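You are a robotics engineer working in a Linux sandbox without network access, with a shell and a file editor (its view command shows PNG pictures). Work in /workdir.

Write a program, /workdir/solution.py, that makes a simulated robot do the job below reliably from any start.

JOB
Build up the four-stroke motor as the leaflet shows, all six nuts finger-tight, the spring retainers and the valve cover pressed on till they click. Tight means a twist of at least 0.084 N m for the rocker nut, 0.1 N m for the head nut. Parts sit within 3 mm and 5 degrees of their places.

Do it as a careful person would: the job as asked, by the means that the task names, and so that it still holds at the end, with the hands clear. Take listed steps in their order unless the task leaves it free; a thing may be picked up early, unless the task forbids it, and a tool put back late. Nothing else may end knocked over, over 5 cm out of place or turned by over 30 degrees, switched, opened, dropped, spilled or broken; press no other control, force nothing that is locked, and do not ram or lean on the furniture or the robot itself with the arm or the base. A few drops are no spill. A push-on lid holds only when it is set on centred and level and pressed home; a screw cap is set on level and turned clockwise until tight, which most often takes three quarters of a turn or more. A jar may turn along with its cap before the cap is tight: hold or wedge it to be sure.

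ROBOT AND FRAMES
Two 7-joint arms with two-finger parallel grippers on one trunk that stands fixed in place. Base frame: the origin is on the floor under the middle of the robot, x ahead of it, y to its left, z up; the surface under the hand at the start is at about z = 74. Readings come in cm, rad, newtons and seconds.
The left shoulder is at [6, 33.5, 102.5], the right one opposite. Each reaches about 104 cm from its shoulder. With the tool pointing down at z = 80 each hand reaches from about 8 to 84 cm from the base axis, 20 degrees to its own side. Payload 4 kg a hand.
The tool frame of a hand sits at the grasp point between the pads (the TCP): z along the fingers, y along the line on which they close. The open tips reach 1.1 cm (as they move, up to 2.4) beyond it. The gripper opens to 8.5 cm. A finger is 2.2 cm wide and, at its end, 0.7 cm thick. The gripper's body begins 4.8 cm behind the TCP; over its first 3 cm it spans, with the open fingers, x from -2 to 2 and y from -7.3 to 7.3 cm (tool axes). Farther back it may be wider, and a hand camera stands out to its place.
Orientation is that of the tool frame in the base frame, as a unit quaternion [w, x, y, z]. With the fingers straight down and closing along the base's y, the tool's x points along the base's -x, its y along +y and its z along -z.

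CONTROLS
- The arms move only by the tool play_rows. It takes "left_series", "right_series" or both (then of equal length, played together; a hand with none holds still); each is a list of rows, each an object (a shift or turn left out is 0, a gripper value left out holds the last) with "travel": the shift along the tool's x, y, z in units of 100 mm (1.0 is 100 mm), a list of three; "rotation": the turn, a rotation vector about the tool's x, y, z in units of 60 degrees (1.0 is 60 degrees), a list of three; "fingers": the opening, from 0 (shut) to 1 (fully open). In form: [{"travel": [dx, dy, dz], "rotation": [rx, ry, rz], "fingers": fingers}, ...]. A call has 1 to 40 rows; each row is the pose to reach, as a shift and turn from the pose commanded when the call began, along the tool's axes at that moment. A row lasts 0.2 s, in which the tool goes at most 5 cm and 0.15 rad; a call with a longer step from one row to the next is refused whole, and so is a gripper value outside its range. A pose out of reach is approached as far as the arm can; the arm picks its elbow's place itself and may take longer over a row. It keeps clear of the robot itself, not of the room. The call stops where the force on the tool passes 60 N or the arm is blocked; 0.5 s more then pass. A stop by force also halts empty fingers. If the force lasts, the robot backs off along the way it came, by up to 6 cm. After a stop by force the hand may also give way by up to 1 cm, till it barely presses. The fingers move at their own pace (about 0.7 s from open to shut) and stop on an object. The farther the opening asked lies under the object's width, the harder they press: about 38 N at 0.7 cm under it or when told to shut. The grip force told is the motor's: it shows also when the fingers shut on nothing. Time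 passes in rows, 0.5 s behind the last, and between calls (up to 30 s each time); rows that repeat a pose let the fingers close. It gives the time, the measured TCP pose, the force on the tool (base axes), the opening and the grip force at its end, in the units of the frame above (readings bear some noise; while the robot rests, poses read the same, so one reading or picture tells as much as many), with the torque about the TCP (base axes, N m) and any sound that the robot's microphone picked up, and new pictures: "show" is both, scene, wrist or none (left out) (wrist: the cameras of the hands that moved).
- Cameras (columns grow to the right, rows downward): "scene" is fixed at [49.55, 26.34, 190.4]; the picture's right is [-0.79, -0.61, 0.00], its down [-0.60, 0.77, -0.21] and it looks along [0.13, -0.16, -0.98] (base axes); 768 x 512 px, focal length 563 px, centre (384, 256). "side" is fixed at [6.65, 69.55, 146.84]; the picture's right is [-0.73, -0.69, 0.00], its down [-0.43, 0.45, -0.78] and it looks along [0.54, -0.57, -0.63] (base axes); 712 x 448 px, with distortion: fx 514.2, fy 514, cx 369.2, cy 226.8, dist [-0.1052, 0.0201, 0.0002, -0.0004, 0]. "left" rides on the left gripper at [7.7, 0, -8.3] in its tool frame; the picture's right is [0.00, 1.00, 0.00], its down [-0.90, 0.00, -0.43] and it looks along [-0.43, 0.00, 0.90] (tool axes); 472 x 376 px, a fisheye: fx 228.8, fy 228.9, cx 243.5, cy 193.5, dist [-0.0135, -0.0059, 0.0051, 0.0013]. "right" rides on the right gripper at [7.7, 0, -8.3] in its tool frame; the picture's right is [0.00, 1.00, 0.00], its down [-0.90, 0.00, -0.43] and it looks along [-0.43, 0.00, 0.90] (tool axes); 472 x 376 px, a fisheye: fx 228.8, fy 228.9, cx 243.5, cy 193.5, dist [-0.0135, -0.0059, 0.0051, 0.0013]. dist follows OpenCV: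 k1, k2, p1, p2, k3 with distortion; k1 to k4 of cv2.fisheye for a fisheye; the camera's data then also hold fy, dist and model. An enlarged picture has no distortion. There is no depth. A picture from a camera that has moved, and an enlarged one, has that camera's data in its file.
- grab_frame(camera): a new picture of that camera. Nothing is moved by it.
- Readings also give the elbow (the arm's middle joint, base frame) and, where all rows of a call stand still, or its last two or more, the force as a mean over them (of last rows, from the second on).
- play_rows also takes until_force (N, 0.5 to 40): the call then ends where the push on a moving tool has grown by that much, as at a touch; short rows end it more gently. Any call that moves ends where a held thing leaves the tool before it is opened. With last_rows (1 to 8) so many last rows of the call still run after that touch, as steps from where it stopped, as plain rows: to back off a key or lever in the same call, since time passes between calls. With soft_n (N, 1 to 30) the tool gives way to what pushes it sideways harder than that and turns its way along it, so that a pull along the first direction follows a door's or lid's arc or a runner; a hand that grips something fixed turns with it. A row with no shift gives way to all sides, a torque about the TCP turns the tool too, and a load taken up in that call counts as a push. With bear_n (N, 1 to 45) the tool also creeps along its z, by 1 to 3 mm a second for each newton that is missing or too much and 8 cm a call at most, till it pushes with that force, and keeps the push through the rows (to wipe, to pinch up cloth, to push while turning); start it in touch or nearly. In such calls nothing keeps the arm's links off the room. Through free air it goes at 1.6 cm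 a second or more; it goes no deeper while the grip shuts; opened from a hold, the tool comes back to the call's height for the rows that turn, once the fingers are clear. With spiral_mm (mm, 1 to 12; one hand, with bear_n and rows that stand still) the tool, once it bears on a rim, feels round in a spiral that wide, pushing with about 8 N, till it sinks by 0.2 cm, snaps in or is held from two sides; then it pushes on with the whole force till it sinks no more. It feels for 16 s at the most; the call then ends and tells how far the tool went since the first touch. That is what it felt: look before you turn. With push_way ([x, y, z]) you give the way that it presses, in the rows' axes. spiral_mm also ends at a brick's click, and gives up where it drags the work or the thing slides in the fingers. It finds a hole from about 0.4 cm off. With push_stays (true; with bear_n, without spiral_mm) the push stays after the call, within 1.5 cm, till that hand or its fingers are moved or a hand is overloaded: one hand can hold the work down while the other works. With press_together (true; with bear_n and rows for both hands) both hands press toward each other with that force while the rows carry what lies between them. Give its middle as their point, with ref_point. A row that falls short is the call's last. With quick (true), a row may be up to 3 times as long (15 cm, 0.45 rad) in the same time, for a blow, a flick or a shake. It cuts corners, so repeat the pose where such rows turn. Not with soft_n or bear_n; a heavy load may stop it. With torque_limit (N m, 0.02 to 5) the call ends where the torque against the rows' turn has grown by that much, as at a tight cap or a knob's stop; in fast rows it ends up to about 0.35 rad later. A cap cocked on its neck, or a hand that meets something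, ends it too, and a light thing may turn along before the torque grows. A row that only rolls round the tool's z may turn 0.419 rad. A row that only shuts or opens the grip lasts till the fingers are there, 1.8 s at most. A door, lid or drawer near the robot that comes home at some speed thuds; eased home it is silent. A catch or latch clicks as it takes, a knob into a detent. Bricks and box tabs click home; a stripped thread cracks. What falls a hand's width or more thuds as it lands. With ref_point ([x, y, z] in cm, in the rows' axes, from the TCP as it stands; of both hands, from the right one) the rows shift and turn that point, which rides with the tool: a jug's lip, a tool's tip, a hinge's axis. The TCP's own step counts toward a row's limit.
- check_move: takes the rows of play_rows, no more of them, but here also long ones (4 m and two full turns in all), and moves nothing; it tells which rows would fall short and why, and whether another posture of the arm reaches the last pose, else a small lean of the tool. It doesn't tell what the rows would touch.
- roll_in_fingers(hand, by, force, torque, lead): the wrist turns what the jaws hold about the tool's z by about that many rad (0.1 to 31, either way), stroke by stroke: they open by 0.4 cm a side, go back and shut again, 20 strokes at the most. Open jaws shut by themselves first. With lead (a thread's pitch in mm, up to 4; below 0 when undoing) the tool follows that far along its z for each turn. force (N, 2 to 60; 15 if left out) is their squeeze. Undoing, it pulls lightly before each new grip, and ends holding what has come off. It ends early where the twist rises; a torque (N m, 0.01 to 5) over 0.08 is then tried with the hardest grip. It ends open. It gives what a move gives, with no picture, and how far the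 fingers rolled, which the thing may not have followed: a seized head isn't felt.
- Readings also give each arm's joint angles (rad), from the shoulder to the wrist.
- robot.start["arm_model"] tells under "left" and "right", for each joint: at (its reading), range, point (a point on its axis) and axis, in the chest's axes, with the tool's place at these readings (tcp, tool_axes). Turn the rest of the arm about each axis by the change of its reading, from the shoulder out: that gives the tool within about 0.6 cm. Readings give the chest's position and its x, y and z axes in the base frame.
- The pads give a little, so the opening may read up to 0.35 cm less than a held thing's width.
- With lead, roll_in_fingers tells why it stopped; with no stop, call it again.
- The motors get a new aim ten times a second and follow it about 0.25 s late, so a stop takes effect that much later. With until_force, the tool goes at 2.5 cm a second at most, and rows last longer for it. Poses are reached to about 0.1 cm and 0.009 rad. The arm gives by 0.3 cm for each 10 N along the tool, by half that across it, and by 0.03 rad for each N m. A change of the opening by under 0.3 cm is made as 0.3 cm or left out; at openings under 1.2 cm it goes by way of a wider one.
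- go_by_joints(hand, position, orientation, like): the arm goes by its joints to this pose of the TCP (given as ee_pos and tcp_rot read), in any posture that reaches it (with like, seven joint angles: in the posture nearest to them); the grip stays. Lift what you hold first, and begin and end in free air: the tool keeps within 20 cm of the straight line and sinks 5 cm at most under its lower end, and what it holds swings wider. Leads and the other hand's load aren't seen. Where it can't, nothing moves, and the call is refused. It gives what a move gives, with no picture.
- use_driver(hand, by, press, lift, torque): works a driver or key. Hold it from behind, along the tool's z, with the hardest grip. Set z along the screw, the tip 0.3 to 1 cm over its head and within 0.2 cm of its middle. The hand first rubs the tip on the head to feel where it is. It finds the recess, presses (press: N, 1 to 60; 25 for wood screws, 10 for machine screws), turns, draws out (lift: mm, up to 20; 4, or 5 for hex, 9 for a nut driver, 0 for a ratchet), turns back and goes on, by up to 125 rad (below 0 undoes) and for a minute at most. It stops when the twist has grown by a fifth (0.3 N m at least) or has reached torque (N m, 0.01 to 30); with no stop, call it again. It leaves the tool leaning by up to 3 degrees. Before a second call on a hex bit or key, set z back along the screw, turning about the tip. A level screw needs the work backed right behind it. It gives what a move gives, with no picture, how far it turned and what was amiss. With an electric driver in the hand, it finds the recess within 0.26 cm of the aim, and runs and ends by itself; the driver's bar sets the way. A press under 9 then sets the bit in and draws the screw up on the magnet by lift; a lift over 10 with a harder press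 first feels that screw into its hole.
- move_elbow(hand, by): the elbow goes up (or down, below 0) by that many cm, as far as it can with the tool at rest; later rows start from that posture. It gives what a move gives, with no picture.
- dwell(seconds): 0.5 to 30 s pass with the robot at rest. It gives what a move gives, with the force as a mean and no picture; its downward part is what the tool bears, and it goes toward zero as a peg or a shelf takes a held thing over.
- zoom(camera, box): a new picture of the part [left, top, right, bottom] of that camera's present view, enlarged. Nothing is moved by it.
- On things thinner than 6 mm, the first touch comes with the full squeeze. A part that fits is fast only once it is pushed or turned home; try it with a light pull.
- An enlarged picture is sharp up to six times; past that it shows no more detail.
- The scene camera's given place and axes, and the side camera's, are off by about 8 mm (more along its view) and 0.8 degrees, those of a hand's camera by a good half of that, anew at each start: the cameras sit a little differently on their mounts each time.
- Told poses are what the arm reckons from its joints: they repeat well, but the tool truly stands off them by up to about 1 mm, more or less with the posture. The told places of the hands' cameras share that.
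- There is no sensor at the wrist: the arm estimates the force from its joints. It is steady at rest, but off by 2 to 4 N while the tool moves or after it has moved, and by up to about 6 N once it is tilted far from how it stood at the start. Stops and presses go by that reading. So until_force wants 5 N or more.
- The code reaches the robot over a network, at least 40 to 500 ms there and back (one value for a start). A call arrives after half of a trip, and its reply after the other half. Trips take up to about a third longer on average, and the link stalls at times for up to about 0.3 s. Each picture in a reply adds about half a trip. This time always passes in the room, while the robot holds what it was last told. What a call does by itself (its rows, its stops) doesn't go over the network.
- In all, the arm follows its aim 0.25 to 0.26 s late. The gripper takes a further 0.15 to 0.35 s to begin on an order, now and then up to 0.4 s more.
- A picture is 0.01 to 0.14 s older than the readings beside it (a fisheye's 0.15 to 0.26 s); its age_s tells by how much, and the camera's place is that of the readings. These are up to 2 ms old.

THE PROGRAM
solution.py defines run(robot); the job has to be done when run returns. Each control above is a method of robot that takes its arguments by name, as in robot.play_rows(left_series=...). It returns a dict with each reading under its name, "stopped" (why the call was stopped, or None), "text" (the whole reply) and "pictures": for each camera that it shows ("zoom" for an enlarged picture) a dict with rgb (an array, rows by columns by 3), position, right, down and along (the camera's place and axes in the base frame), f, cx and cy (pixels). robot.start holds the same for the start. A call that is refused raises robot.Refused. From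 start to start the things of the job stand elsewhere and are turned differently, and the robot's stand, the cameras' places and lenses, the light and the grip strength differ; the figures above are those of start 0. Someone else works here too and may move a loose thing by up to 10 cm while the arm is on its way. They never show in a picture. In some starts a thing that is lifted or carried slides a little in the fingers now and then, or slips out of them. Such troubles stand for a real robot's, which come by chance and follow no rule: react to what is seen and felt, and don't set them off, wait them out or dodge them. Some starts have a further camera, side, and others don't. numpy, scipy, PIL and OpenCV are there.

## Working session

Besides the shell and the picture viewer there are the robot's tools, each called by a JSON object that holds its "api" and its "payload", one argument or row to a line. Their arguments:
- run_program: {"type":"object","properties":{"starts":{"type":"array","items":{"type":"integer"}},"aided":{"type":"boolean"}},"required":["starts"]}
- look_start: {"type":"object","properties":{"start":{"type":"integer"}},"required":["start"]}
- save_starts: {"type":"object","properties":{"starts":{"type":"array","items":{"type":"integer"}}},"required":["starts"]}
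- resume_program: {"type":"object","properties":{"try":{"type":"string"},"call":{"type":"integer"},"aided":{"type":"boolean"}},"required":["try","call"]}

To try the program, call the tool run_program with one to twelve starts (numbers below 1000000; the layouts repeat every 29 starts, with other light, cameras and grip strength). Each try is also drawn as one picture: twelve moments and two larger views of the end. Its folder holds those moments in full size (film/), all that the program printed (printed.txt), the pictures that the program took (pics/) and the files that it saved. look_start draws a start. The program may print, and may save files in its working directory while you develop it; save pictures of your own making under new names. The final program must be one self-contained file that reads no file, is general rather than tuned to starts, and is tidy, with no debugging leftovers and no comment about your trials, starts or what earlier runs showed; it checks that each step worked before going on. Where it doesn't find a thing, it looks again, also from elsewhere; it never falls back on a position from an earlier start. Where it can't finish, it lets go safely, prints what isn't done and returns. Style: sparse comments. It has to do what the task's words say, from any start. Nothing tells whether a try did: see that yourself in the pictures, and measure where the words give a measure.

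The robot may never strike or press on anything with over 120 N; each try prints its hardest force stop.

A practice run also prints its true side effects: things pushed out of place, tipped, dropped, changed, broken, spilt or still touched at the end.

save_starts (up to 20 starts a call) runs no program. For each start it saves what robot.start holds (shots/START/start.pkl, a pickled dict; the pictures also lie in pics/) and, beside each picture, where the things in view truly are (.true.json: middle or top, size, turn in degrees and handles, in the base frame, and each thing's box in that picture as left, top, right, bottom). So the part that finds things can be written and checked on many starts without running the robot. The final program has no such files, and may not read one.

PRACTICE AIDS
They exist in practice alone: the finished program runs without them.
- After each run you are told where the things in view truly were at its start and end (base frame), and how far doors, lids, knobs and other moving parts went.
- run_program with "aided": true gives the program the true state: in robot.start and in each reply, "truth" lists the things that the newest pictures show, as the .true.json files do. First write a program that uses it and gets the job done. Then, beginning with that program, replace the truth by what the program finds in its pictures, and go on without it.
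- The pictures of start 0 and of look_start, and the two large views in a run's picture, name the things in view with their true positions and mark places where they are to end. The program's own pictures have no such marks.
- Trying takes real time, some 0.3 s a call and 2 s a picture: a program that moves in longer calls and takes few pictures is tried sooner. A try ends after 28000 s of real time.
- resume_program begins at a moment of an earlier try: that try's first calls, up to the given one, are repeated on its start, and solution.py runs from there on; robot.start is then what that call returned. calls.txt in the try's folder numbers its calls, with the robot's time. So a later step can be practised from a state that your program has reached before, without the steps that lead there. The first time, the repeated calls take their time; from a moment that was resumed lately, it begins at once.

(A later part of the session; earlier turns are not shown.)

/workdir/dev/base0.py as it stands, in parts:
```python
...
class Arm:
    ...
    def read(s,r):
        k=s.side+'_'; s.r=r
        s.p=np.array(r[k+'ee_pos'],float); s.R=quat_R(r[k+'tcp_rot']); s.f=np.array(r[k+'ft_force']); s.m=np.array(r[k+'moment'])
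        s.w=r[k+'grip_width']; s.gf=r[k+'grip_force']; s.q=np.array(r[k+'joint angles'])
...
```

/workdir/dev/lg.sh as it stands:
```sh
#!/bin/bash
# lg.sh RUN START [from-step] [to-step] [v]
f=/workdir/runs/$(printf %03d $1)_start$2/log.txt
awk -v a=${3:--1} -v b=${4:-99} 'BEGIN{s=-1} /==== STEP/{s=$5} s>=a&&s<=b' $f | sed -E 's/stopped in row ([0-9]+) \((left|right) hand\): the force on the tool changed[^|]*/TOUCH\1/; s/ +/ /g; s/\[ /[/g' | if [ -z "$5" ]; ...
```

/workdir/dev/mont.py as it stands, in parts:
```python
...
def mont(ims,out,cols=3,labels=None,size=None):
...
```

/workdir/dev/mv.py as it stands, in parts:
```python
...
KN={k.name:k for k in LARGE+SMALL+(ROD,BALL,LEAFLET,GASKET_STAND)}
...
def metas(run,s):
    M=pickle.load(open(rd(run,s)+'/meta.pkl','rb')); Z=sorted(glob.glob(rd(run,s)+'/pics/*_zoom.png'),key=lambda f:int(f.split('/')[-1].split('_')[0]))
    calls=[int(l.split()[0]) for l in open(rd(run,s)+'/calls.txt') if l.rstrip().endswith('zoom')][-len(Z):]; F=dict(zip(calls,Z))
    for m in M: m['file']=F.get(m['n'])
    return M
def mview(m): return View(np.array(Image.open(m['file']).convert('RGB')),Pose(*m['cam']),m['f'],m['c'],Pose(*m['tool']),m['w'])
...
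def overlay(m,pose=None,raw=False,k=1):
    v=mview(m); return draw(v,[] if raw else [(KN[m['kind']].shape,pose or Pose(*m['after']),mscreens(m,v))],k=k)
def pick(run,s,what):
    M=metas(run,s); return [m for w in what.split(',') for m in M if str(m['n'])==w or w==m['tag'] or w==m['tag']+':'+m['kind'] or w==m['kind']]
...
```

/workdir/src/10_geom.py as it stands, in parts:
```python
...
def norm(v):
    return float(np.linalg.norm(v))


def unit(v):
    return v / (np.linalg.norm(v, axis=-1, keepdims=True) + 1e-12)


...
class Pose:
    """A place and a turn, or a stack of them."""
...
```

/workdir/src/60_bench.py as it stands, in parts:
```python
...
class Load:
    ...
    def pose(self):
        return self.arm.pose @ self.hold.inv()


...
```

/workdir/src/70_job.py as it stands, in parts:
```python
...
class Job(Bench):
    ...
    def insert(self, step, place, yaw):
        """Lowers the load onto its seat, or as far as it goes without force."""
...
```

```bash
cd /workdir && W=210 bash dev/lg.sh 34 62 15 15 v | sed -E 's/ q \[[^]]*\]//' | awk -F'[][ ]' '($2>=836 && $2<=846) || ($2>=887 && $2<=896) || ($2>=946 && $2<=972)' | cut -c1-200; for s in 59 60 61 64 73 86 84 79; do W=260 bash dev/lg.sh 34 $s 15 16 v | grep -A7 " UP cost" | grep "UP cost\|locate\|until_force\| 1 g" | sed -E 's/ q \[[^]]*\]//; s/d\(base\).*TRUE/TRUE/; s/TAKE rocker nut//; s/ e \[[^]]*\]//; s/ F \[[^]]*\] M[^ ]*//; s/^\[[0-9]+ [0-9]+s\]//; s/cost.*grip/grip/; s/\{.*\}//; s/locate rocker nut//; s/TRUE rocker nut//' | paste -sd' ' | sed 's/\(\[[^]]*\] q0\)/\n\1/g' | cut -c1-230 | sed "s/^/$s /"; done
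```

```text
[836 1777s] . dwell [46.04 -0.04 78.79] e [-0.02 -0.03 -0.1 ] 
[836 1777s] TAKE rocker nut [46. 0. 74.65] q0.79 right UP cost 14.8 risk 0.0 grip 1 slant 50 40 forced 0 roll 0.6 2.4
[837 1783s] . r 17 g2.5 [46.97 -1.61 78.89] e [-0.07 -0.08 -0.13] F [0. -1.9 -0.9] M-0.01 w 2.44 0.0 
[838 1784s] . dwell [46.98 -1.6 78.9 ] e [-0.06 -0.07 -0.12] 
[839 1784s] locate rocker nut q 0.77 d(base) [0.05 -0.36 -0. ] d(tool) [0.21 0.17 -0.25] r(tool) [0.1 0. 0.1] at [45.52 0.42 74.65] TRUE rocker nut [-0.14 0.27 -0.05] y125.0 t90 [74.0, 75.3]
[840 1786s] . r 4 [47.07 -1.9 78.29] e [-0.01 0. 0.03] F [-1. -1.8 0.4] M-0.10 w 2.44 0.0 
[841 1788s] . r 6 {'until_force': 8} [47.1 -1.89 76.51] e [0.02 0.01 -0. ] F [-1.3 0. 0.6] M-0.05 w 2.44 0.0 
[842 1790s] . r 1 g1.0 [47.09 -1.92 76.54] e [0.01 -0.02 0.03] F [-1.8 -0.6 -0.9] M-0.14 w 0.91 0.1 
[843 1791s] . r 1 g2.5 [47.1 -1.92 76.54] e [0.02 -0.02 0.03] F [-1.7 -0.6 -0.9] M-0.14 w 2.52 0.1 
[844 1792s] . r 2 [47.06 -1.91 79.1 ] e [-0.02 -0.01 0.09] F [-1.1 -0.8 -3.1] M-0.17 w 2.52 0.1 
[844 1792s] LOSE_TRACK 
[845 1798s] . r 21 [40.18 -46.21 105.74] e [0.18 -0.21 -0.26] F [-0.2 0.4 -0.8] M-0.14 w 2.52 0.0 
[846 1799s] . dwell [40.19 -46.19 105.73] e [0.19 -0.19 -0.27] 
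[887 1860s] . dwell [45.97 -0.01 78.85] e [-0.04 0. -0.04] 
[887 1860s] TAKE rocker nut [46. 0. 74.65] q0.72 right UP cost 17.8 risk 3.0 grip 1 slant 50 40 forced 0 roll 0.6 2.4
[888 1865s] . r 17 g2.5 [47.05 -1.54 79.02] e [-0.06 -0.05 0. ] F [0.6 -1.6 2.1] M0.04 w 2.47 0.1 
[889 1867s] . dwell [47.05 -1.54 79.04] e [-0.06 -0.05 0.02] 
[890 1867s] locate rocker nut q 0.78 d(base) [0.14 -0.28 -0. ] d(tool) [0.2 0.05 -0.23] r(tool) [0.1 0. 0.1] at [45.58 0.48 74.65] TRUE rocker nut [-0.24 0.28 -0.05] y127.0 t90 [74.0, 75.3]
[891 1869s] . r 4 [47.28 -1.8 78.26] e [0.04 -0.03 -0. ] F [0.5 -1.5 0.8] M0.17 w 2.47 0.1 
[892 1871s] . r 6 {'until_force': 8} [47.23 -1.78 76.47] e [-0.01 -0.01 -0.04] F [-0.1 -1.1 -1.1] M-0.02 w 2.47 0.0 
[893 1872s] . r 1 g1.0 [47.33 -1.81 76.53] e [0.09 -0.04 0.02] F [0.1 -1.5 -2.9] M-0.17 w 0.99 0.4 stopped in row 1 (right hand): the held thing left the tool; RESYNC
[894 1874s] . r 1 g2.5 [47.33 -1.81 76.53] e [0. 0. 0.] F [-0.3 -1.4 -3.7] M-0.16 w 2.52 0.1 
[895 1875s] . r 2 [47.21 -1.75 79.06] e [-0.03 0.02 0.05] F [-0.8 -1.9 -1.4] M-0.31 w 2.52 0.0 
[895 1875s] LOSE_TRACK 
[896 1880s] . r 21 [40.05 -46.02 105.99] e [0.05 -0.02 -0.01] F [0.7 -1. -0.6] M-0.21 w 2.52 0.1 
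[946 1967s] locate rocker nut q 0.33 d(base) [0.43 0.45 -0. ] d(tool) [-0.1 -0.61 0.12] r(tool) [23.6 -0.1 19.9] at [45.94 1.26 74.65] TRUE rocker nut [-0.25 0.49 -0.05] y90.0 t90 [74.0, 75.3]
[946 1967s] NOT TAKEN
[946 1967s] TAKE rocker nut [45.95 0.31 74.65] q0.33 right UP cost 14.7 risk 0.0 grip 1 slant 50 40 forced 0 roll 0.3 2.4
[947 1971s] . r 9 g2.5 [45.95 -1.53 79.02] e [-0.01 0.01 0.01] F [-0.8 -1.8 -1.1] M-0.15 w 2.55 0.1 
[948 1972s] . dwell [45.96 -1.53 79.03] e [-0. 0.01 0.02] 
[949 1972s] locate rocker nut q 0.44 d(base) [-0.21 0.16 -0. ] d(tool) [-0.11 0.21 0.13] r(tool) [0.2 0. 0.2] at [45.73 1.42 74.65] TRUE rocker nut [-0.03 0.32 -0.05] y90.0 t90 [74.0, 75.3]
[950 1974s] . r 4 [45.71 -1.38 78.26] e [-0.02 -0.01 -0. ] F [-1. -1.5 0.4] M0.12 w 2.55 0.1 
[951 1976s] . r 6 {'until_force': 8} [45.78 -1.43 76.47] e [0.05 -0.06 -0.04] F [0.2 -1.4 2.4] M0.08 w 2.55 0.0 
[952 1978s] . r 1 g1.0 [45.75 -1.41 76.47] e [0.02 -0.04 -0.04] F [0.2 -1.4 2.3] M0.08 w 1.48 20.4 
[953 1979s] . r 4 [45.76 -1.36 77.98] e [0.03 0.01 -0.03] F [-1. -3.7 -1.6] M-0.15 w 1.48 19.8 
[954 1984s] . r 17 [44.73 1.25 78.82] e [0.02 -0.04 -0.01] F [2.6 0.3 -0.3] M-0.32 w 1.48 20.0 
[955 1985s] . dwell [44.72 1.24 78.81] e [0.01 -0.05 -0.02] 
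[956 1985s] gauge rocker nut q 0.94 d(base) [0.04 -0.03 -0.02] d(tool) [0.02 -0. 0.05] r(tool) [-0. 2.2 0. ] at [46.05 -0.08 75.95] TRUE rocker nut [-0.02 -0.05 -0.3 ] y135.0 t0 [75.7, 77.6]
[957 1986s] . r 2 [44.71 1.2 77.82] e [-0.04 -0.04 -0.01] F [0.3 -0.5 -0.6] M-0.20 w 1.48 20.0 
[958 1989s] . r 7 {'until_force': 6} [44.73 1.22 77.22] e [-0.02 -0.02 0.39] F [-1.1 -1.2 0.8] M-0.18 w 1.48 19.9 TOUCH7
[959 1990s] . r 3 {'until_force': 6} [44.72 1.24 77.22] e [-0.03 0. 0.39] F [-0.4 -1. 0.1] M-0.22 w 1.48 20.3 TOUCH3
[960 1992s] . r 1 g2.5 [44.72 1.23 77.22] e [-0.03 -0.01 0. ] F [-0.2 -1.1 -0.5] M-0.22 w 2.47 0.0 
[961 1994s] . r 6 [44.71 1.2 79.71] e [-0.04 -0.04 -0.01] F [2.3 -0.4 -1.6] M-0.41 w 2.47 0.1 
[962 1995s] . dwell [44.71 1.19 79.68] e [-0.04 -0.05 -0.04] 
[962 1995s] TAKE rocker nut [46. 0. 74.94] q0.44 left final cost 0.8 risk 0.0 grip 0 slant 0 2 forced 0 roll -0.4 -2.0
[963 2000s] . r 21 [40.25 -46.09 106.02] e [0.25 -0.09 0.02] F [2.1 -1. -0.7] M-0.20 w 2.47 0.0 
[964 2002s] . dwell [40.25 -46.07 106.03] e [0.25 -0.07 0.03] 
[965 2007s] . l 21 g2.4 [45.39 -0.1 80.12] e [-0.61 -0.1 0.02] F [-0.3 0.3 -0.5] M-0.01 w 2.37 0.0 
[966 2008s] . dwell [45.42 -0.1 80.17] e [-0.58 -0.1 0.07] 
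[967 2008s] locate rocker nut q 0.72 d(base) [-0.16 -0.08 -0. ] d(tool) [-0.13 0.12 0. ] r(tool) [-0. 0. -0.8] at [45.84 -0.08 74. ] TRUE rocker nut [0.06 -0.02 -0.04] y135.0 t0 [74.0, 75.9]
[968 2010s] . l 4 [45.85 -0.08 79.37] e [0.01 -0. 0.02] F [0.2 1. 0.2] M0.11 w 2.37 0.1 
[969 2012s] . l 6 {'until_force': 8} [45.72 -0.16 78.28] e [-0.12 -0.08 0.68] F [0.1 1.1 0.1] M0.13 w 2.37 0.1 TOUCH6
[970 2014s] . l 3 {'until_force': 8} [45.77 -0.07 78.3 ] e [-0.07 0.01 0.7 ] F [-0.8 0.6 0.5] M0.03 w 2.37 0.1 TOUCH3
[971 2015s] . l 2 [45.79 -0.06 80.06] e [-0.05 0.02 -0.04] F [0.1 1.9 -1.5] M0.12 w 2.37 0.0 
[971 2015s] LOSE_TRACK 
[972 2018s] . l 12 g8.5 [44.37 10.11 105.95] e [0.37 0.11 -0.05] F [0.6 0.7 -0.2] M0.20 w 8.53 0.2 
59   
59 [46. -0. 74.65] q0.86 left UP grip 1 slant 50 40 forced 0 roll -0.6 -2.4   q 0.78  [0.13 0.21 -0.05] y-121.0 t90 [74.0, 75.3]  . l 6  [46.75 1.45 76.49] w 2.48 0.0    
59 [46. 0. 74.65] q0.72 left UP grip 1 slant 50 40 forced 0 roll 0.6 -2.4   q 0.81 TRUE head nut [16.95 2.04 12.45] y-83.0 t0 [86.3, 87.9]  . l 6  [44.94 -1.12 76.47] w 2.52 0.2 
60   
60 [46. 0. 74.65] q0.82 right UP grip 1 slant 55 35 forced 0 roll 2.5 -0.5   q 0.7  [-0.01 -0.07 -0.05] y-67.0 t90 [74.0, 75.3]  . r 6  [45.31 1.73 76.39] w 2.6 0.0    
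60 [46. 0. 74.65] q0.72 left UP grip 1 slant 55 35 forced 0 roll -2.5 0.5   q 0.79 TRUE head nut [17.18 -3.12 12.45] y115.0 t0 [86.3, 87.9]  . l 6  [45.19 -1.74 76.38] w 2.52 0.0 
61   
61 [66.31 -19.08 74.65] q0.56 right UP grip 1 slant 55 35 forced 0 roll 2.4 0.6   q 0.69  [0.05 0.08 -0.05] y-57.0 t90 [74.0, 75.3]  . r 6  [65.52 -17.63 76.43] w 2.59 0.1   . r 1 g1.0 [65.51 -17.63 76.41] w 1.47 19.9    
61 [46. -0. 74.65] q0.72 right UP grip 1 slant 55 35 forced 0 roll 2.5 0.6   q 0.73 TRUE head nut [17.27 6.81 12.45] y95.0 t0 [86.3, 87.9]  . r 6  [44.98 1.65 76.47] w 2.5 0.0   . r 1 g1.0 [44.98 1.66 76.47] w 1.47 20.1 
64   
64 [46.55 -35.82 74.65] q0.51 right UP grip 1 slant 50 40 forced 0 roll 0.3 2.5   q 0.81  [-0.15 -0.11 -0.05] y73.0 t90 [74.0, 75.3]  . r 6  [46.05 -37.53 76.51] w 2.52 0.1    
64 [46. -2. 74.65] q0.73 left UP grip 1 slant 50 40 forced 0 roll 0.7 -2.4   q 0.79 TRUE head nut [12.19 -1.19 12.45] y-5.0 t0 [86.3, 87.9]  . l 6  [44.78 -3.26 76.48] w 2.48 0.0 
73   
73 [38. 2. 74.65] q0.73 right UP grip 1 slant 50 40 forced 0 roll -0.5 2.4   q 0.66 TRUE head nut [19.66 10.42 12.45] y114.0 t0 [86.3, 87.9]   
73 [38.54 1.38 74.65] q0.66 right UP grip 1 slant 50 40 forced 0 roll -0.5 2.4   q 0.59 TRUE head nut [19.65 10.38 12.45] y114.0 t0 [86.3, 87.9]  . r 6  [37.19 2.76 76.46] w 2.44 0.1   . r 1 g1.0 [37.22 2.73 76.5 ] w 1.52 17.1    
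73 [46. -0. 74.65] q0.82 left UP grip 1 slant 50 40 forced 0 roll 0.6 -2.4   q 0.59  [-0.16 -0.56 -0.05] y97.0 t90 [74.0, 75.3]   
73 [46.26 0.56 74.65] q0.59 right UP grip 1 slant 50 40 forced 0 roll 0.4 2.4   q 0.76  [0.01 -0.42 -0.05] y97.0 t90 [74.0, 75.3]  . r 6  [46.41 -1.4 76.55] w 2.52 0.0 
86   
86 [64.78 -10.95 74.65] q0.57 right UP grip 1 slant 55 35 forced 0 roll -2.4 -0.5   q 0.73 TRUE head nut [-1.84 7.89 12.45] y-126.0 t0 [86.3, 87.9]  . r 6  [65.02 -12.93 76.43] w 2.6 0.0   . r 1 g1.0 [65.01 -12.93 76.41] w 1.48 18.4 
86 [38. -10. 74.65] q0.76 right UP grip 1 slant 50 40 forced 0 roll 0.3 2.4   q 0.8  [0.06 -0.03 -0.05] y177.0 t90 [74.0, 75.3]  . r 6  [39.81 -9.99 76.59] w 2.49 0.1 
84   
84 [45.59 13.19 74.65] q0.65 left UP grip 1 slant 50 40 forced 0 roll 0.5 -2.4   q 0.86  [-5.55 -19.35 -0.05] y-115.0 t90 [74.0, 75.3]  . l 6  [44.71 11.61 76.5 ] w 2.59 0.1   . l 1 g1.0 [44.72 11.62 76.5 ] w 1.48 20.9    
84 [40. -6. 74.65] q0.78 left UP grip 1 slant 50 40 forced 0 roll -0.6 -2.4   q 0.79  [0.16 0.1 -0.05] y-115.0 t90 [74.0, 75.3]   
84 [39.94 -6.2 74.65] q0.79 left UP grip 1 slant 50 40 forced 0 roll -0.5 -2.4   q 0.78  [0.1 0.08 -0.05] y-115.0 t90 [74.0, 75.3]  . l 6  [40.84 -4.59 76.47] w 2.52 0.1   . l 1 g1.0 [40.82 -4.59 76.48] w 1.48 20.2 
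79   
79 [46. -0. 74.65] q0.72 left UP grip 1 slant 50 40 forced 0 roll 0.4 -2.4   q -1 TRUE spring retainer [-1.3 -0.6 -0.25] y68.0 t180 [74.0, 74.7]   
79 [46. -0. 74.65] q0.82 right UP grip 1 slant 50 40 forced 0 roll -0.6 2.4   q 0.5  [-0.03 0.14 0.05] y43.0 t90 [73.9, 75.5]  . r 6  [44.71 1.66 77.1 ] w 2.52 0.1 TOUCH6   
79 [45.56 -3.77 74.65] q0.54 right UP grip 1 slant 45 45 forced 0 roll 2.6 -0.5   q 0.73 TRUE spring retainer [-1.04 3.15 -0.25] y67.0 t180 [74.0, 74.8]  . r 6  [45.21 -2.14 76.6 ] w 2.48 0.1   . r 1 g1.0 [45.21 -2.13 76.6 ] w 1.48 2
79 [54. -2. 74.65] q0.64 right UP grip 1 slant 50 40 forced 0 roll -0.8 2.3   q 0.64  [0.17 -0.06 -0.05] y-54.0 t90 [74.0, 75.3]  . r 6  [52.87 -0.46 76.48] w 2.45 0.0   . r 1 g1.0 [52.87 -0.45 76.51] w 1.48 19.3 
```

```bash
cd /workdir && python - <<'E'
import sys; sys.path.insert(0,'dev')
from mv import *
M=pick(34,62,'839,890,823')+[m for m in pick(34,73,'locate:rocker nut')][-4:-1]
for m in M:
    v=mview(m); p=Pose(*m['after']); d=unit(p(KN[m['kind']].shape.centre)-v.pose.p); print(m['n'],'elev %.0f'%np.degrees(np.arcsin(-d[2])),'dist %.1f'%norm(p.p-v.pose.p), d.round(2))
mont([overlay(m) for m in M],'v/a.png',3,[f"{m['n']} {m['q']}" for m in M],400)
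E
cat src/25_fit.py
```

```text
# ---------------------------------------------------------------- finding shapes in pictures

def visible(view, shape, pose, screens=(), most=2000):
    """The shape's edges that the view shows, as points, pixels and normals. Screens: (shape, pose) in the way."""
    points, tangents = shape.outline(pose.inv()(view.pose.p), most)
    points, tangents = pose(points), tangents @ pose.R.T
    pixels, normals = view.project(points, tangents)
    keep = view.shows(pixels) & (np.abs(np.sum(tangents * unit(points - view.pose.p), axis=1)) < 0.97)
    for other, place in screens:
        keep &= ~other.hides(place.inv()(points), place.inv()(view.pose.p), 0.04)
    return points[keep], pixels[keep], normals[keep]


def fit(sights, pose, slack, axes=np.eye(3), reach=0.4, pivot=None, prior=None):
    """Draws a pose onto the edges of sights (view, shape, screens); slack is its likely error along and about the axes."""
    prior = prior or pose
    pivot = sights[0][1].centre if pivot is None else pivot
    stiffness = np.maximum(slack, 1e-4) ** -2.0
    finest = 2.5 / sights[0][0].scale(pose(sights[0][1].centre))
    for span in [*np.geomspace(max(reach, finest), finest, 5), finest]:
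        centre, rows, offsets, weights = pose(pivot), [], [], []
        for view, shape, screens in sights:
            points, pixels, normals = visible(view, shape, pose, screens)
            found, strength = view.edge_offsets(pixels, normals, span * view.scale(pose(shape.centre)))
            way = view.sideways(points, normals)
            rows.append(np.hstack([way @ axes, np.cross(points - centre, way) @ axes]))
            offsets.append(found / view.scale(points))
            weights.append(strength / (strength + 3))
        rows, offsets, weights = map(np.concatenate, (rows, offsets, weights))
        drift = np.concatenate([(centre - prior(pivot)) @ axes, rotvec(pose.R @ prior.R.T) @ axes])
        step = np.zeros(6)
        for scale in span * vec(1, 0.6, 0.4, 0.4):
            w = weights / (1 + ((offsets - rows @ step) / scale) ** 2) ** 2 * 30 / (weights.sum() + 10) / (0.015 + span / 5) ** 2
            step = np.linalg.solve(rows.T * w @ rows + np.diag(stiffness), rows.T @ (w * offsets) - stiffness * drift)
        pose = pose.turned(turn(axes @ step[3:]), centre).moved(axes @ step[:3])
    return pose


def agreement(view, shape, pose, screens=()):
    """How well the shape's edges are matched, from 0 to 1, and how many of them are in sight."""
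    _, pixels, normals = visible(view, shape, pose, screens)
    if len(pixels) < 8:
        return 0.0, len(pixels)
    grain = max(1.0, 0.025 * view.scale(pose.p))
    bearing = normals @ (1, 1j)
    trend = view.sample(view.trend, pixels[:, None] + grain * vec(-1, 0, 1)[:, None] * normals[:, None]) @ (1, 1j)
    return float(np.mean((trend * bearing.conj()[:, None] ** 2).real.max(axis=1))), len(pixels)


def search(view, shape, poses, radius, grain, screens=(), pivot=None):
    """Slides each of the poses about within the radius; gives (score, pose), best first."""
    pivot = shape.centre if pivot is None else pivot
    per_cm = view.scale(poses[0](pivot))
    stride = max(1, int(grain * per_cm))
    trend = cv2.GaussianBlur(view.trend, (0, 0), 0.8 * np.sqrt(stride ** 2 - 0.9))[::stride, ::stride]
    trend = (trend / np.float32(100)).view(np.complex64)[..., 0]
    n = int(np.ceil(radius * per_cm / stride))
    windows = np.lib.stride_tricks.sliding_window_view(np.pad(trend, n), (2 * n + 1, 2 * n + 1))
    found = []
    for pose in poses:
        _, pixels, normals = visible(view, shape, pose, screens, 300)
        if len(pixels) < 8:
            continue
        u, v = np.minimum(np.round(pixels / stride).astype(int), np.array(trend.shape[::-1]) - 1).T
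        score = np.tensordot(np.complex64(normals @ (1, -1j)) ** 2, windows[v, u], 1).real / (len(pixels) + 20)
        shift = (np.array(np.unravel_index(score.argmax(), score.shape))[::-1] - n) * stride
        centre = pose(pivot)
        found.append((float(score.max()), pose.moved(view.on_level(view.pixel(centre) + shift, centre[2]) - centre)))
    return sorted(found, key=lambda item: -item[0])

Traceback (most recent call last):
AttributeError: 'NoneType' object has no attribute 'seek'

During handling of the above exception, another exception occurred:

Traceback (most recent call last):
  File "<stdin>", line 5, in <module>
  File "/workdir/dev/mv.py", line 11, in mview
    def mview(m): return View(np.array(Image.open(m['file']).convert('RGB')),Pose(*m['cam']),m['f'],m['c'],Pose(*m['tool']),m['w'])
                                       ~~~~~~~~~~^^^^^^^^^^^
AttributeError: 'NoneType' object has no attribute 'read'
```

View /workdir/v/a.png

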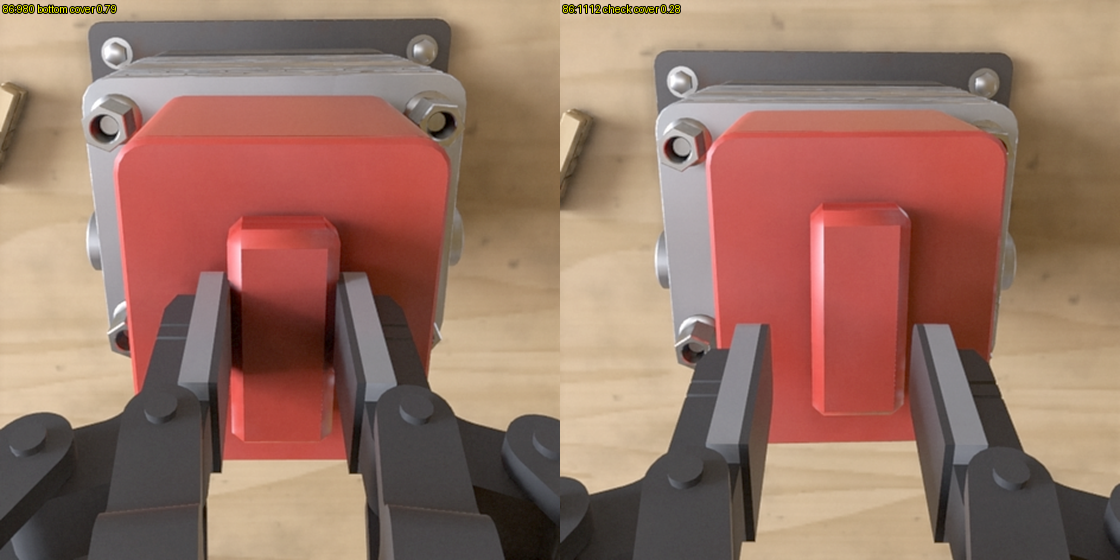

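```bash
cd /workdir && python - <<'E'
import re
f='dev/mv.py'; s=open(f).read()
s=s.replace("if l.rstrip().endswith('zoom')][-len(Z):]; F=","if l.rstrip().endswith('zoom')]; calls=calls if run==34 else calls[-len(Z):]; F=")
open(f,'w').write(s)
E
python - <<'E'
import sys; sys.path.insert(0,'dev')
from mv import *
M=pick(34,62,'839,890,823')+[m for m in pick(34,73,'locate:rocker nut')][-4:-1]
for m in M:
    v=mview(m); p=Pose(*m['after']); d=unit(p(KN[m['kind']].shape.centre)-v.pose.p); print(m['n'],'elev %.0f'%np.degrees(np.arcsin(-d[2])),'dist %.1f'%norm(p.p-v.pose.p), d.round(2))
mont([overlay(m) for m in M],'v/a.png',3,[f"{m['n']} {m['q']}" for m in M],400)
E
```

```text
839 elev 15 dist 14.9 [-0.51  0.82 -0.25]
890 elev 15 dist 15.0 [-0.54  0.8  -0.26]
823 elev 58 dist 15.9 [-0.   -0.53 -0.85]
1002 elev 84 dist 16.7 [ 0.07  0.09 -0.99]
1020 elev 15 dist 14.9 [ 0.33  0.91 -0.26]
1025 elev 18 dist 15.0 [-0.13  0.94 -0.31]
```

View /workdir/v/a.png

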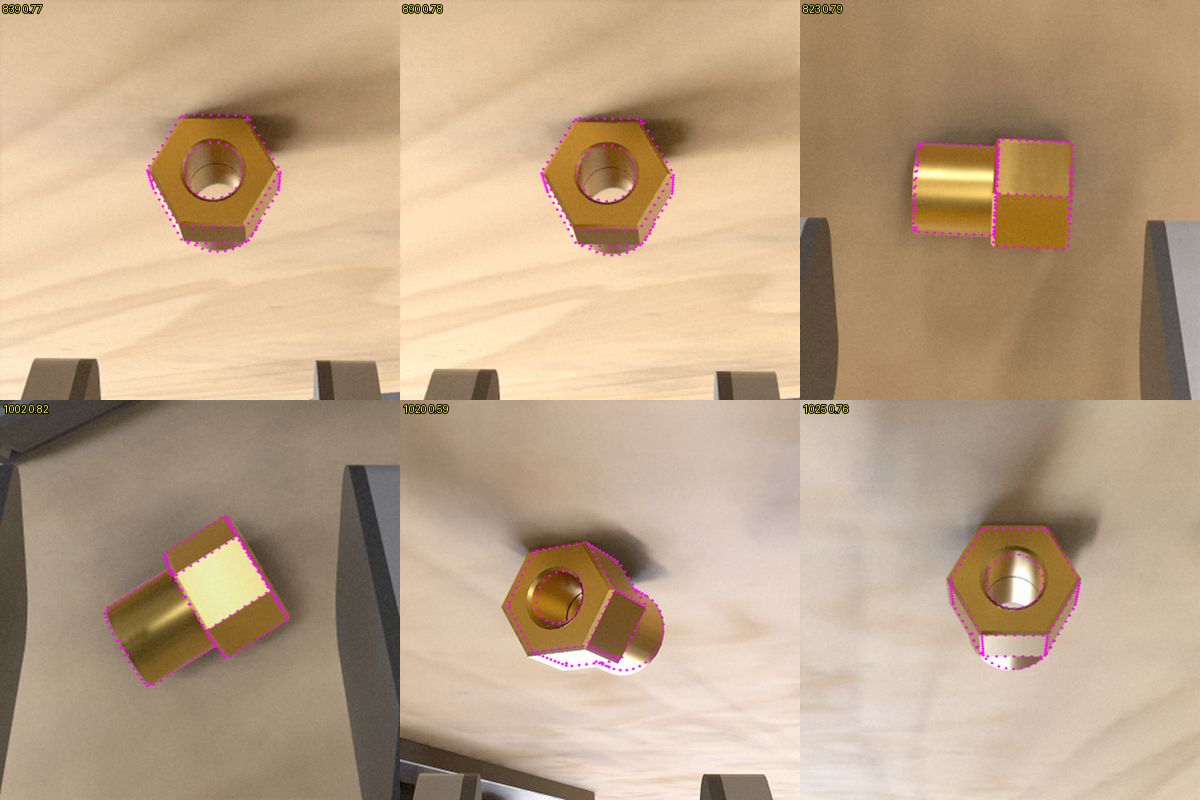

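```bash
cd /workdir && cp -r src v/src_ctx10a && cat src/15_shape.py | sed -n '/^def head_nut_shape/,$p' ; grep -n "UPSIDE_DOWN =\|ALONG_X =" src/*.py; cat dev/dry.py; cat dev/ov.py | head -30
```

```text
def head_nut_shape():
    return Shape(0.1).peg(0, 0, 0.85, 0, 0.15).prism(HEXAGON, 0.15, 1.6).hole(0, 0, 0.44, 0, 1.6)


def rocker_nut_shape():
    return Shape(0.1).peg(0, 0, 0.55, 0, 0.98).prism(HEXAGON, 0.98, 1.89).hole(0, 0, 0.33, 0, 1.89)


def retainer_shape():
    return Shape(0.1).peg(0, 0, 1.05, 0, 0.6).hole(0, 0, 0.9, 0.75).solid(level(ring(1.05, 16), 0.6), level(ring(0.9, 16), 0.75)).hole(0, 0, 0.33, 0, 0.75)


@lru_cache(maxsize=None)
def pads_shape(width):
    """The finger pads as the hand camera sees them."""
    shape, tip = Shape(0.2), tip_depth(width) - 0.42
    root = tip - 3.37
    for side in (-1, 1):
        inner, rubber, outer = side * (width / 2 + vec(0, 0.15, 0.65))
        for x, y in ((1.1, outer), (1.1, rubber), (-1.1, inner)):
            shape.trace([(x, y, root + 0.1), (x, y, tip - 0.1)], False)
        for z in (root, tip):
            shape.add(Shape(0.05).trace([(1.1, rubber, z), (1.1, outer, z)], False), Pose())
        shape.solid(*(level(oblong(-1.1, 1.1, inner, outer), z) for z in (root, tip)))
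    return shape


@lru_cache(maxsize=None)
def finger_shape(width):
    shape, tip = Shape(0.3), tip_depth(width)

    def section(x, y0, y1, z):
        return level(oblong(-x, x, y0, y1), z)

    for side in (-1, 1):
        inner, outer, bracket, knee, elbow = side * (width / 2 + vec(0, 0.65, 1.3, 3.05, 6.4 - 0.4 * width))
        shape.solid(section(1.1, inner, outer, tip), section(1.1, inner, outer, tip - 3.75))
        shape.solid(section(0.7, outer, bracket, tip - 0.65), section(1.35, inner, knee, tip - 4.5))
        shape.solid(section(1.35, inner, knee, tip - 4.5), section(1.9, side * 0.5, elbow, -6.0), section(1.9, side * 0.5, elbow, -8.0))
    return shape


@lru_cache(maxsize=None)
def wrist_points():
    """The gripper's body with its plug and cameras, and the arm up to the wrist."""
    near, far = Shape(0.8), Shape(1.8)
    near.solid(level(oblong(-2, 2, -2, 2), -4.8), *(level(oblong(-2, 2, -4.2, 4.2), z) for z in (-8.3, -10)))
    near.solid(*(level(ring(3.8, 24), z) for z in (-10, -14))).solid(*(level(oblong(-5.4, -3.4, -1.3, 1.3), z) for z in (-8.6, -12.2)))
    near.solid([(x, y, z) for y in (-1.4, 1.4) for x, z in ((3.7, -11.6), (3.7, -12.8), (6.3, -9.3), (8.4, -8.3), (9.9, -11.2))])
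    far.solid(*(level(oblong(3.5, 8, -4.6, 4.6), z) for z in (-13, -18)))
    far.solid(level(ring(3.9, 12), -14), level(ring(4.8, 12), -26), level(ring(4.8, 12), -34))
    return np.vstack([near.skin, far.skin])


src/15_shape.py:129:ALONG_X = Pose(R=turn(np.pi / 2 * EY))
src/15_shape.py:131:UPSIDE_DOWN = Pose(R=turn(np.pi * EY))
from lay import *
def dry(J):
    out=[]; T=time.time()
    def tag(part,p): return f"{part.kind.name}({part.centre[0]:.0f},{part.centre[1]:.0f}){p.arm.side[0]}{'' if p.is_final else ' SH' if p.is_rough else ' UP'} c{p.cost:.0f} r{p.risk:.1f} g{part.kind.grips.index(p.grip)} s{slant(p.start@p.grasp):.0f}/{slant(p.goal@p.hold):.0f}"
    cur={}
    def take(part,p):
        if p.risk>2.4 or p.is_rough or p.cost>(7 if p.is_final else 17): out.append(tag(part,p))
        cur['p']=(part,p); 
        if part.kind is GASKET: J.stands.append(Part(GASKET_STAND,part.pose))
        return True
    def put_down(goal): cur['p'][0].pose=goal
    def rake(part,s):
        out.append(f"RAKE {part.kind.name}({part.centre[0]:.0f},{part.centre[1]:.0f}) {s.shift.round(1).tolist()} {slant(s.tool):.0f}")
        part.pose=s.goal
    def lose(part): raise Trouble('no way to '+part.kind.name)
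    J.lose_track=lose
    J.take,J.put_down,J.rake=take,put_down,rake; J.travel=J.sight=lambda *a:None
    for step in STEPS:
        if step.kind is HEAD: J.clear_around_block(); out.append('|')
        for place in step.places:
            try: yaw=J.fetch(step,place)
            except Trouble as e: out.append(f'FAIL {e} {[q.centre[:2].round().tolist() for q in J.all_of(step.kind)]}'); continue
            part=cur['p'][0]; part.pose=J.seat(step,place,yaw); part.mounted=True
    return out+['%.0fs'%(time.time()-T)]
if __name__=='__main__':
    for n in eval(sys.argv[1]): print(n,'; '.join(dry(lay(n))),flush=True)
import sys; sys.path.insert(0,'/workdir/dev')
from sv import *
g5=pickle.load(open('/workdir/v/g5.pkl','rb'))
def cal(c):
    h=np.array([g5['%s%d'%(c['side'][0].upper(),i)] for i in range(6)]); v=view(c); v.pose=v.pose@Pose(h[:3],turn(h[3:])); return v
def draw(v,items,k=2,im=None,gamma=.7):
    if im is None: im=cv2.resize((255*(v.rgb/255.)**gamma).astype(np.uint8),None,fx=k,fy=k,interpolation=cv2.INTER_CUBIC)
    for shape,pose,*sc in items:
        _,px,n=visible(v,shape,pose,sc[0] if sc else ())
        for u in px: cv2.circle(im,tuple(np.round(((u+.5)*k-.5)*8).astype(int)),8,(255,0,255),-1,cv2.LINE_AA,3)
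    return im
def fs(v): return [(finger_shape(round(v.width,1)),v.tool)]
def unpack(d): return View(d['rgb'],Pose(*d['cam']),d['f'],d['c'],Pose(*d['tool']),d['w'])
def survey(n):
    if n>=12: return [unpack(d) for d in pickle.load(open(f'/workdir/runs/021_start{n}/survey.pkl','rb'))]
    S=pickle.load(open(f'/workdir/runs/007_start{n}/shots.pkl','rb')); F=[view(c) for c in S if c['tag']=='fingers']
    E={'left':mount_error(F[:3])[1],'right':mount_error(F[3:])[1]}; S=[c for c in S if c['tag']!='fingers']; out=[]
    for i in range(0,len(S),4):
        T=[view(s) for s in S[i:i+4]]
        for t in T: t.pose=t.pose@E[S[i]['side']]
        out.append(merge(T,np.array([float(a) for a in S[i]['tag'].split()[1:]]+[74.]),21))
    return out
```

```bash
cd /workdir && cat src/10_geom.py | sed -n 1,119p; sed -n 1,120p src/15_shape.py
```

```text
"""Builds up the four-stroke motor with both arms, guided by the hand cameras. Lengths in cm."""
import itertools
import re
from collections import namedtuple
from contextlib import suppress
from dataclasses import dataclass, replace
from functools import cached_property, lru_cache

import cv2
import numpy as np
from scipy import ndimage
from scipy.spatial import ConvexHull
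from scipy.spatial.transform import Rotation

TABLE = 74.0
EX, EY, UP = np.eye(3)


class Trouble(Exception):
    """A step did not work out."""


# ---------------------------------------------------------------- geometry

def vec(*values):
    return np.array(values, float)


def norm(v):
    return float(np.linalg.norm(v))


def unit(v):
    return v / (np.linalg.norm(v, axis=-1, keepdims=True) + 1e-12)


def dot(a, b):
    return np.sum(a * b, axis=-1)


def turn(rotvec):
    return Rotation.from_rotvec(rotvec).as_matrix()


def rotvec(R):
    return Rotation.from_matrix(R).as_rotvec()


def tipping(a, b):
    """The shortest turn that takes direction a to direction b."""
    axis = np.cross(a, b)
    return turn(unit(axis) * np.arctan2(norm(axis), a @ b))


def about_z(angle):
    c, s = np.cos(angle), np.sin(angle)
    return np.array([[c, -s, 0], [s, c, 0], [0, 0, 1]])


def wrap(angle, period=2 * np.pi):
    return (angle + period / 2) % period - period / 2


def heading(v):
    return float(np.arctan2(v[1], v[0]))


class Pose:
    """A place and a turn, or a stack of them."""

    def __init__(self, p=(0, 0, 0), R=None):
        self.p = np.array(p, float)
        self.R = np.eye(3) if R is None else R

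    def __matmul__(self, other):
        return Pose(self(other.p), self.R @ other.R)

    def __call__(self, points):
        points = np.asarray(points, float)
        return points @ self.R.swapaxes(-1, -2) + (self.p[..., None, :] if points.ndim > 1 else self.p)

    def pick(self, index):
        return Pose(self.p[index], self.R[index])

    def inv(self):
        return Pose(-self.R.T @ self.p, self.R.T)

    def moved(self, shift):
        return Pose(self.p + shift, self.R)

    def raised(self, height):
        return self.moved(np.multiply.outer(height, UP))

    def turned(self, R, centre=None):
        centre = self.p if centre is None else centre
        return Pose(centre + R @ (self.p - centre), R @ self.R)

    @property
    def yaw(self):
        return heading(self.R[:, 0])


def stack(poses):
    return Pose([pose.p for pose in poses], np.array([pose.R for pose in poses]))


def flat(x, y, z, yaw=0.0):
    return Pose((x, y, z), about_z(yaw))


def downward(yaw, tilt=0.0):
    """Tool axes with the fingers down. At yaw 0 the camera is on the robot's side; tilt raises it."""
    return about_z(yaw) @ np.diag([-1.0, 1.0, -1.0]) @ turn(tilt * EY)


def tip_depth(width):
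    return np.sqrt(5.75 ** 2 - (width / 2 - 0.57) ** 2) - 3.3


# ---------------------------------------------------------------- shapes

def ring(r, n, x=0.0, y=0.0):
    angle = (np.arange(n) + 0.5) * 2 * np.pi / n
    return np.column_stack([x + r * np.cos(angle), y + r * np.sin(angle)])


def oblong(x0, x1, y0, y1, r=0.0):
    corners = [(x1 - r, y1 - r), (x0 + r, y1 - r), (x0 + r, y0 + r), (x1 - r, y0 + r)]
    angles = np.pi / 2 * (np.linspace(0, 1, 4) if r else vec(0))
    return np.array([(x + r * np.cos(a), y + r * np.sin(a))
                     for i, (x, y) in enumerate(corners) for a in angles + i * np.pi / 2])


def level(points, z):
    return np.column_stack([points, np.full(len(points), z)])


def pairs(x, *ys):
    return [(side * x, y) for y in ys for side in (-1, 1)]


class Shape:
    """Convex bodies, with the edges and round flanks that show on them."""

    def __init__(self, step):
        self.step, self.bodies, self.edges, self.tubes, self.balls = step, [], [], [], []

    def line(self, a, b):
        a, b = np.array(a, float), np.array(b, float)
        n = max(1, round(norm(b - a) / self.step))
        return np.stack([a + (b - a) * (np.arange(n)[:, None] + 0.5) / n, np.tile(unit(b - a), (n, 1))], axis=1)

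    def trace(self, points, closed=True):
        for a, b in zip(points, list(points[1:]) + [points[0]] * closed):
            self.edges.extend(self.line(a, b))
        return self

    def hole(self, x, y, r, *heights):
        spokes = level(ring(1, max(12, round(6.3 * r / self.step))), 0)
        self.edges += [(vec(x, y, z) + r * s, np.cross(UP, s)) for z in heights for s in spokes]
        return self

    def solid(self, *corners):
        self.bodies.append(np.vstack(corners).astype(float))
        return self

    def prism(self, polygon, z0, z1):
        low, high = level(polygon, z0), level(polygon, z1)
        if len(polygon) <= 6:
            for a, b in zip(low, high):
                self.edges.extend(self.line(a, b))
        return self.trace(low).trace(high).solid(low, high)

    def peg(self, x, y, r, z0, z1):
        self.tubes.append((vec(x, y, z0), vec(x, y, z1), r))
        return self.hole(x, y, r, z0, z1).solid(*(level(ring(r, 16 if r > 0.8 else 8, x, y), z) for z in (z0, z1)))

    def add(self, other, pose):
        self.bodies += [pose(body) for body in other.bodies]
        self.edges += [(pose(point), pose.R @ tangent) for point, tangent in other.edges]
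        self.tubes += [(pose(a), pose(b), r) for a, b, r in other.tubes]
        return self

    @cached_property
    def corners(self):
        return np.vstack(self.bodies)

    @cached_property
    def centre(self):
        return (self.corners.min(axis=0) + self.corners.max(axis=0)) / 2

    @cached_property
    def radius(self):
        return float(np.linalg.norm(self.corners - self.centre, axis=1).max())

    @cached_property
    def planes(self):
        faces = [np.unique(ConvexHull(body).equations.round(4) + 0.0, axis=0) for body in self.bodies]
        return np.float32(np.vstack(faces)), np.cumsum([0] + [len(f) for f in faces[:-1]])

    @cached_property
    def fixed_edges(self):
        return np.array(self.edges).reshape(-1, 2, 3)

    @cached_property
    def skin(self):
        """Points all over its surface, a step apart."""
        points = []
        for body in self.bodies:
            for triangle in body[ConvexHull(body).simplices]:
                n = int(np.ceil(np.linalg.norm(triangle - np.roll(triangle, 1, axis=0), axis=1).max() / self.step))
                points.append(np.array([(i, j, n - i - j) for i in range(n + 1) for j in range(n + 1 - i)]) / n @ triangle)
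        points = np.vstack(self.bodies + points)
        return points[np.unique((points / self.step).round(), axis=0, return_index=True)[1]]

    def hides(self, points, eye, skin=-0.025):
        hidden = np.zeros(len(points), bool)
        near = np.linalg.norm(np.cross(unit(points - eye), self.centre - eye), axis=1) < self.radius + 0.1
        if near.any():
            planes, first = self.planes
            height = planes[:, :3] @ np.float32(points[near].T) + planes[:, 3:] - np.float32(skin)
            fall = height - (planes @ np.float32([*eye, 1]) - np.float32(skin))[:, None] + np.float32(1e-6)
            enter = np.maximum.reduceat(np.where(fall > 0, height / fall, 0), first)
            leave = np.minimum.reduceat(np.where(fall < 0, height / fall, 1), first)
            hidden[near] = (np.maximum(enter, 0) < leave).any(axis=0)
        return hidden

    def outline(self, eye, most=2000):
        """Points and tangents of all that shows from the eye."""
        edges = [self.fixed_edges]
        for a, b, r in self.tubes:
            axis = (b - a) / norm(b - a)
            across = eye - a - axis * (axis @ (eye - a))
            if norm(across) > r + 0.15 * norm(eye - b):
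                c, across, along = r / norm(across), across / norm(across), self.line(a, b)
                aside = np.sqrt(1 - c * c) * (axis[[1, 2, 0]] * across[[2, 0, 1]] - axis[[2, 0, 1]] * across[[1, 2, 0]])
                edges += [along + np.array([r * (c * across + side * aside), 0 * UP]) for side in (-1, 1)]
        for centre, r in self.balls:
            sight, c = unit(eye - centre), r / norm(eye - centre)
```

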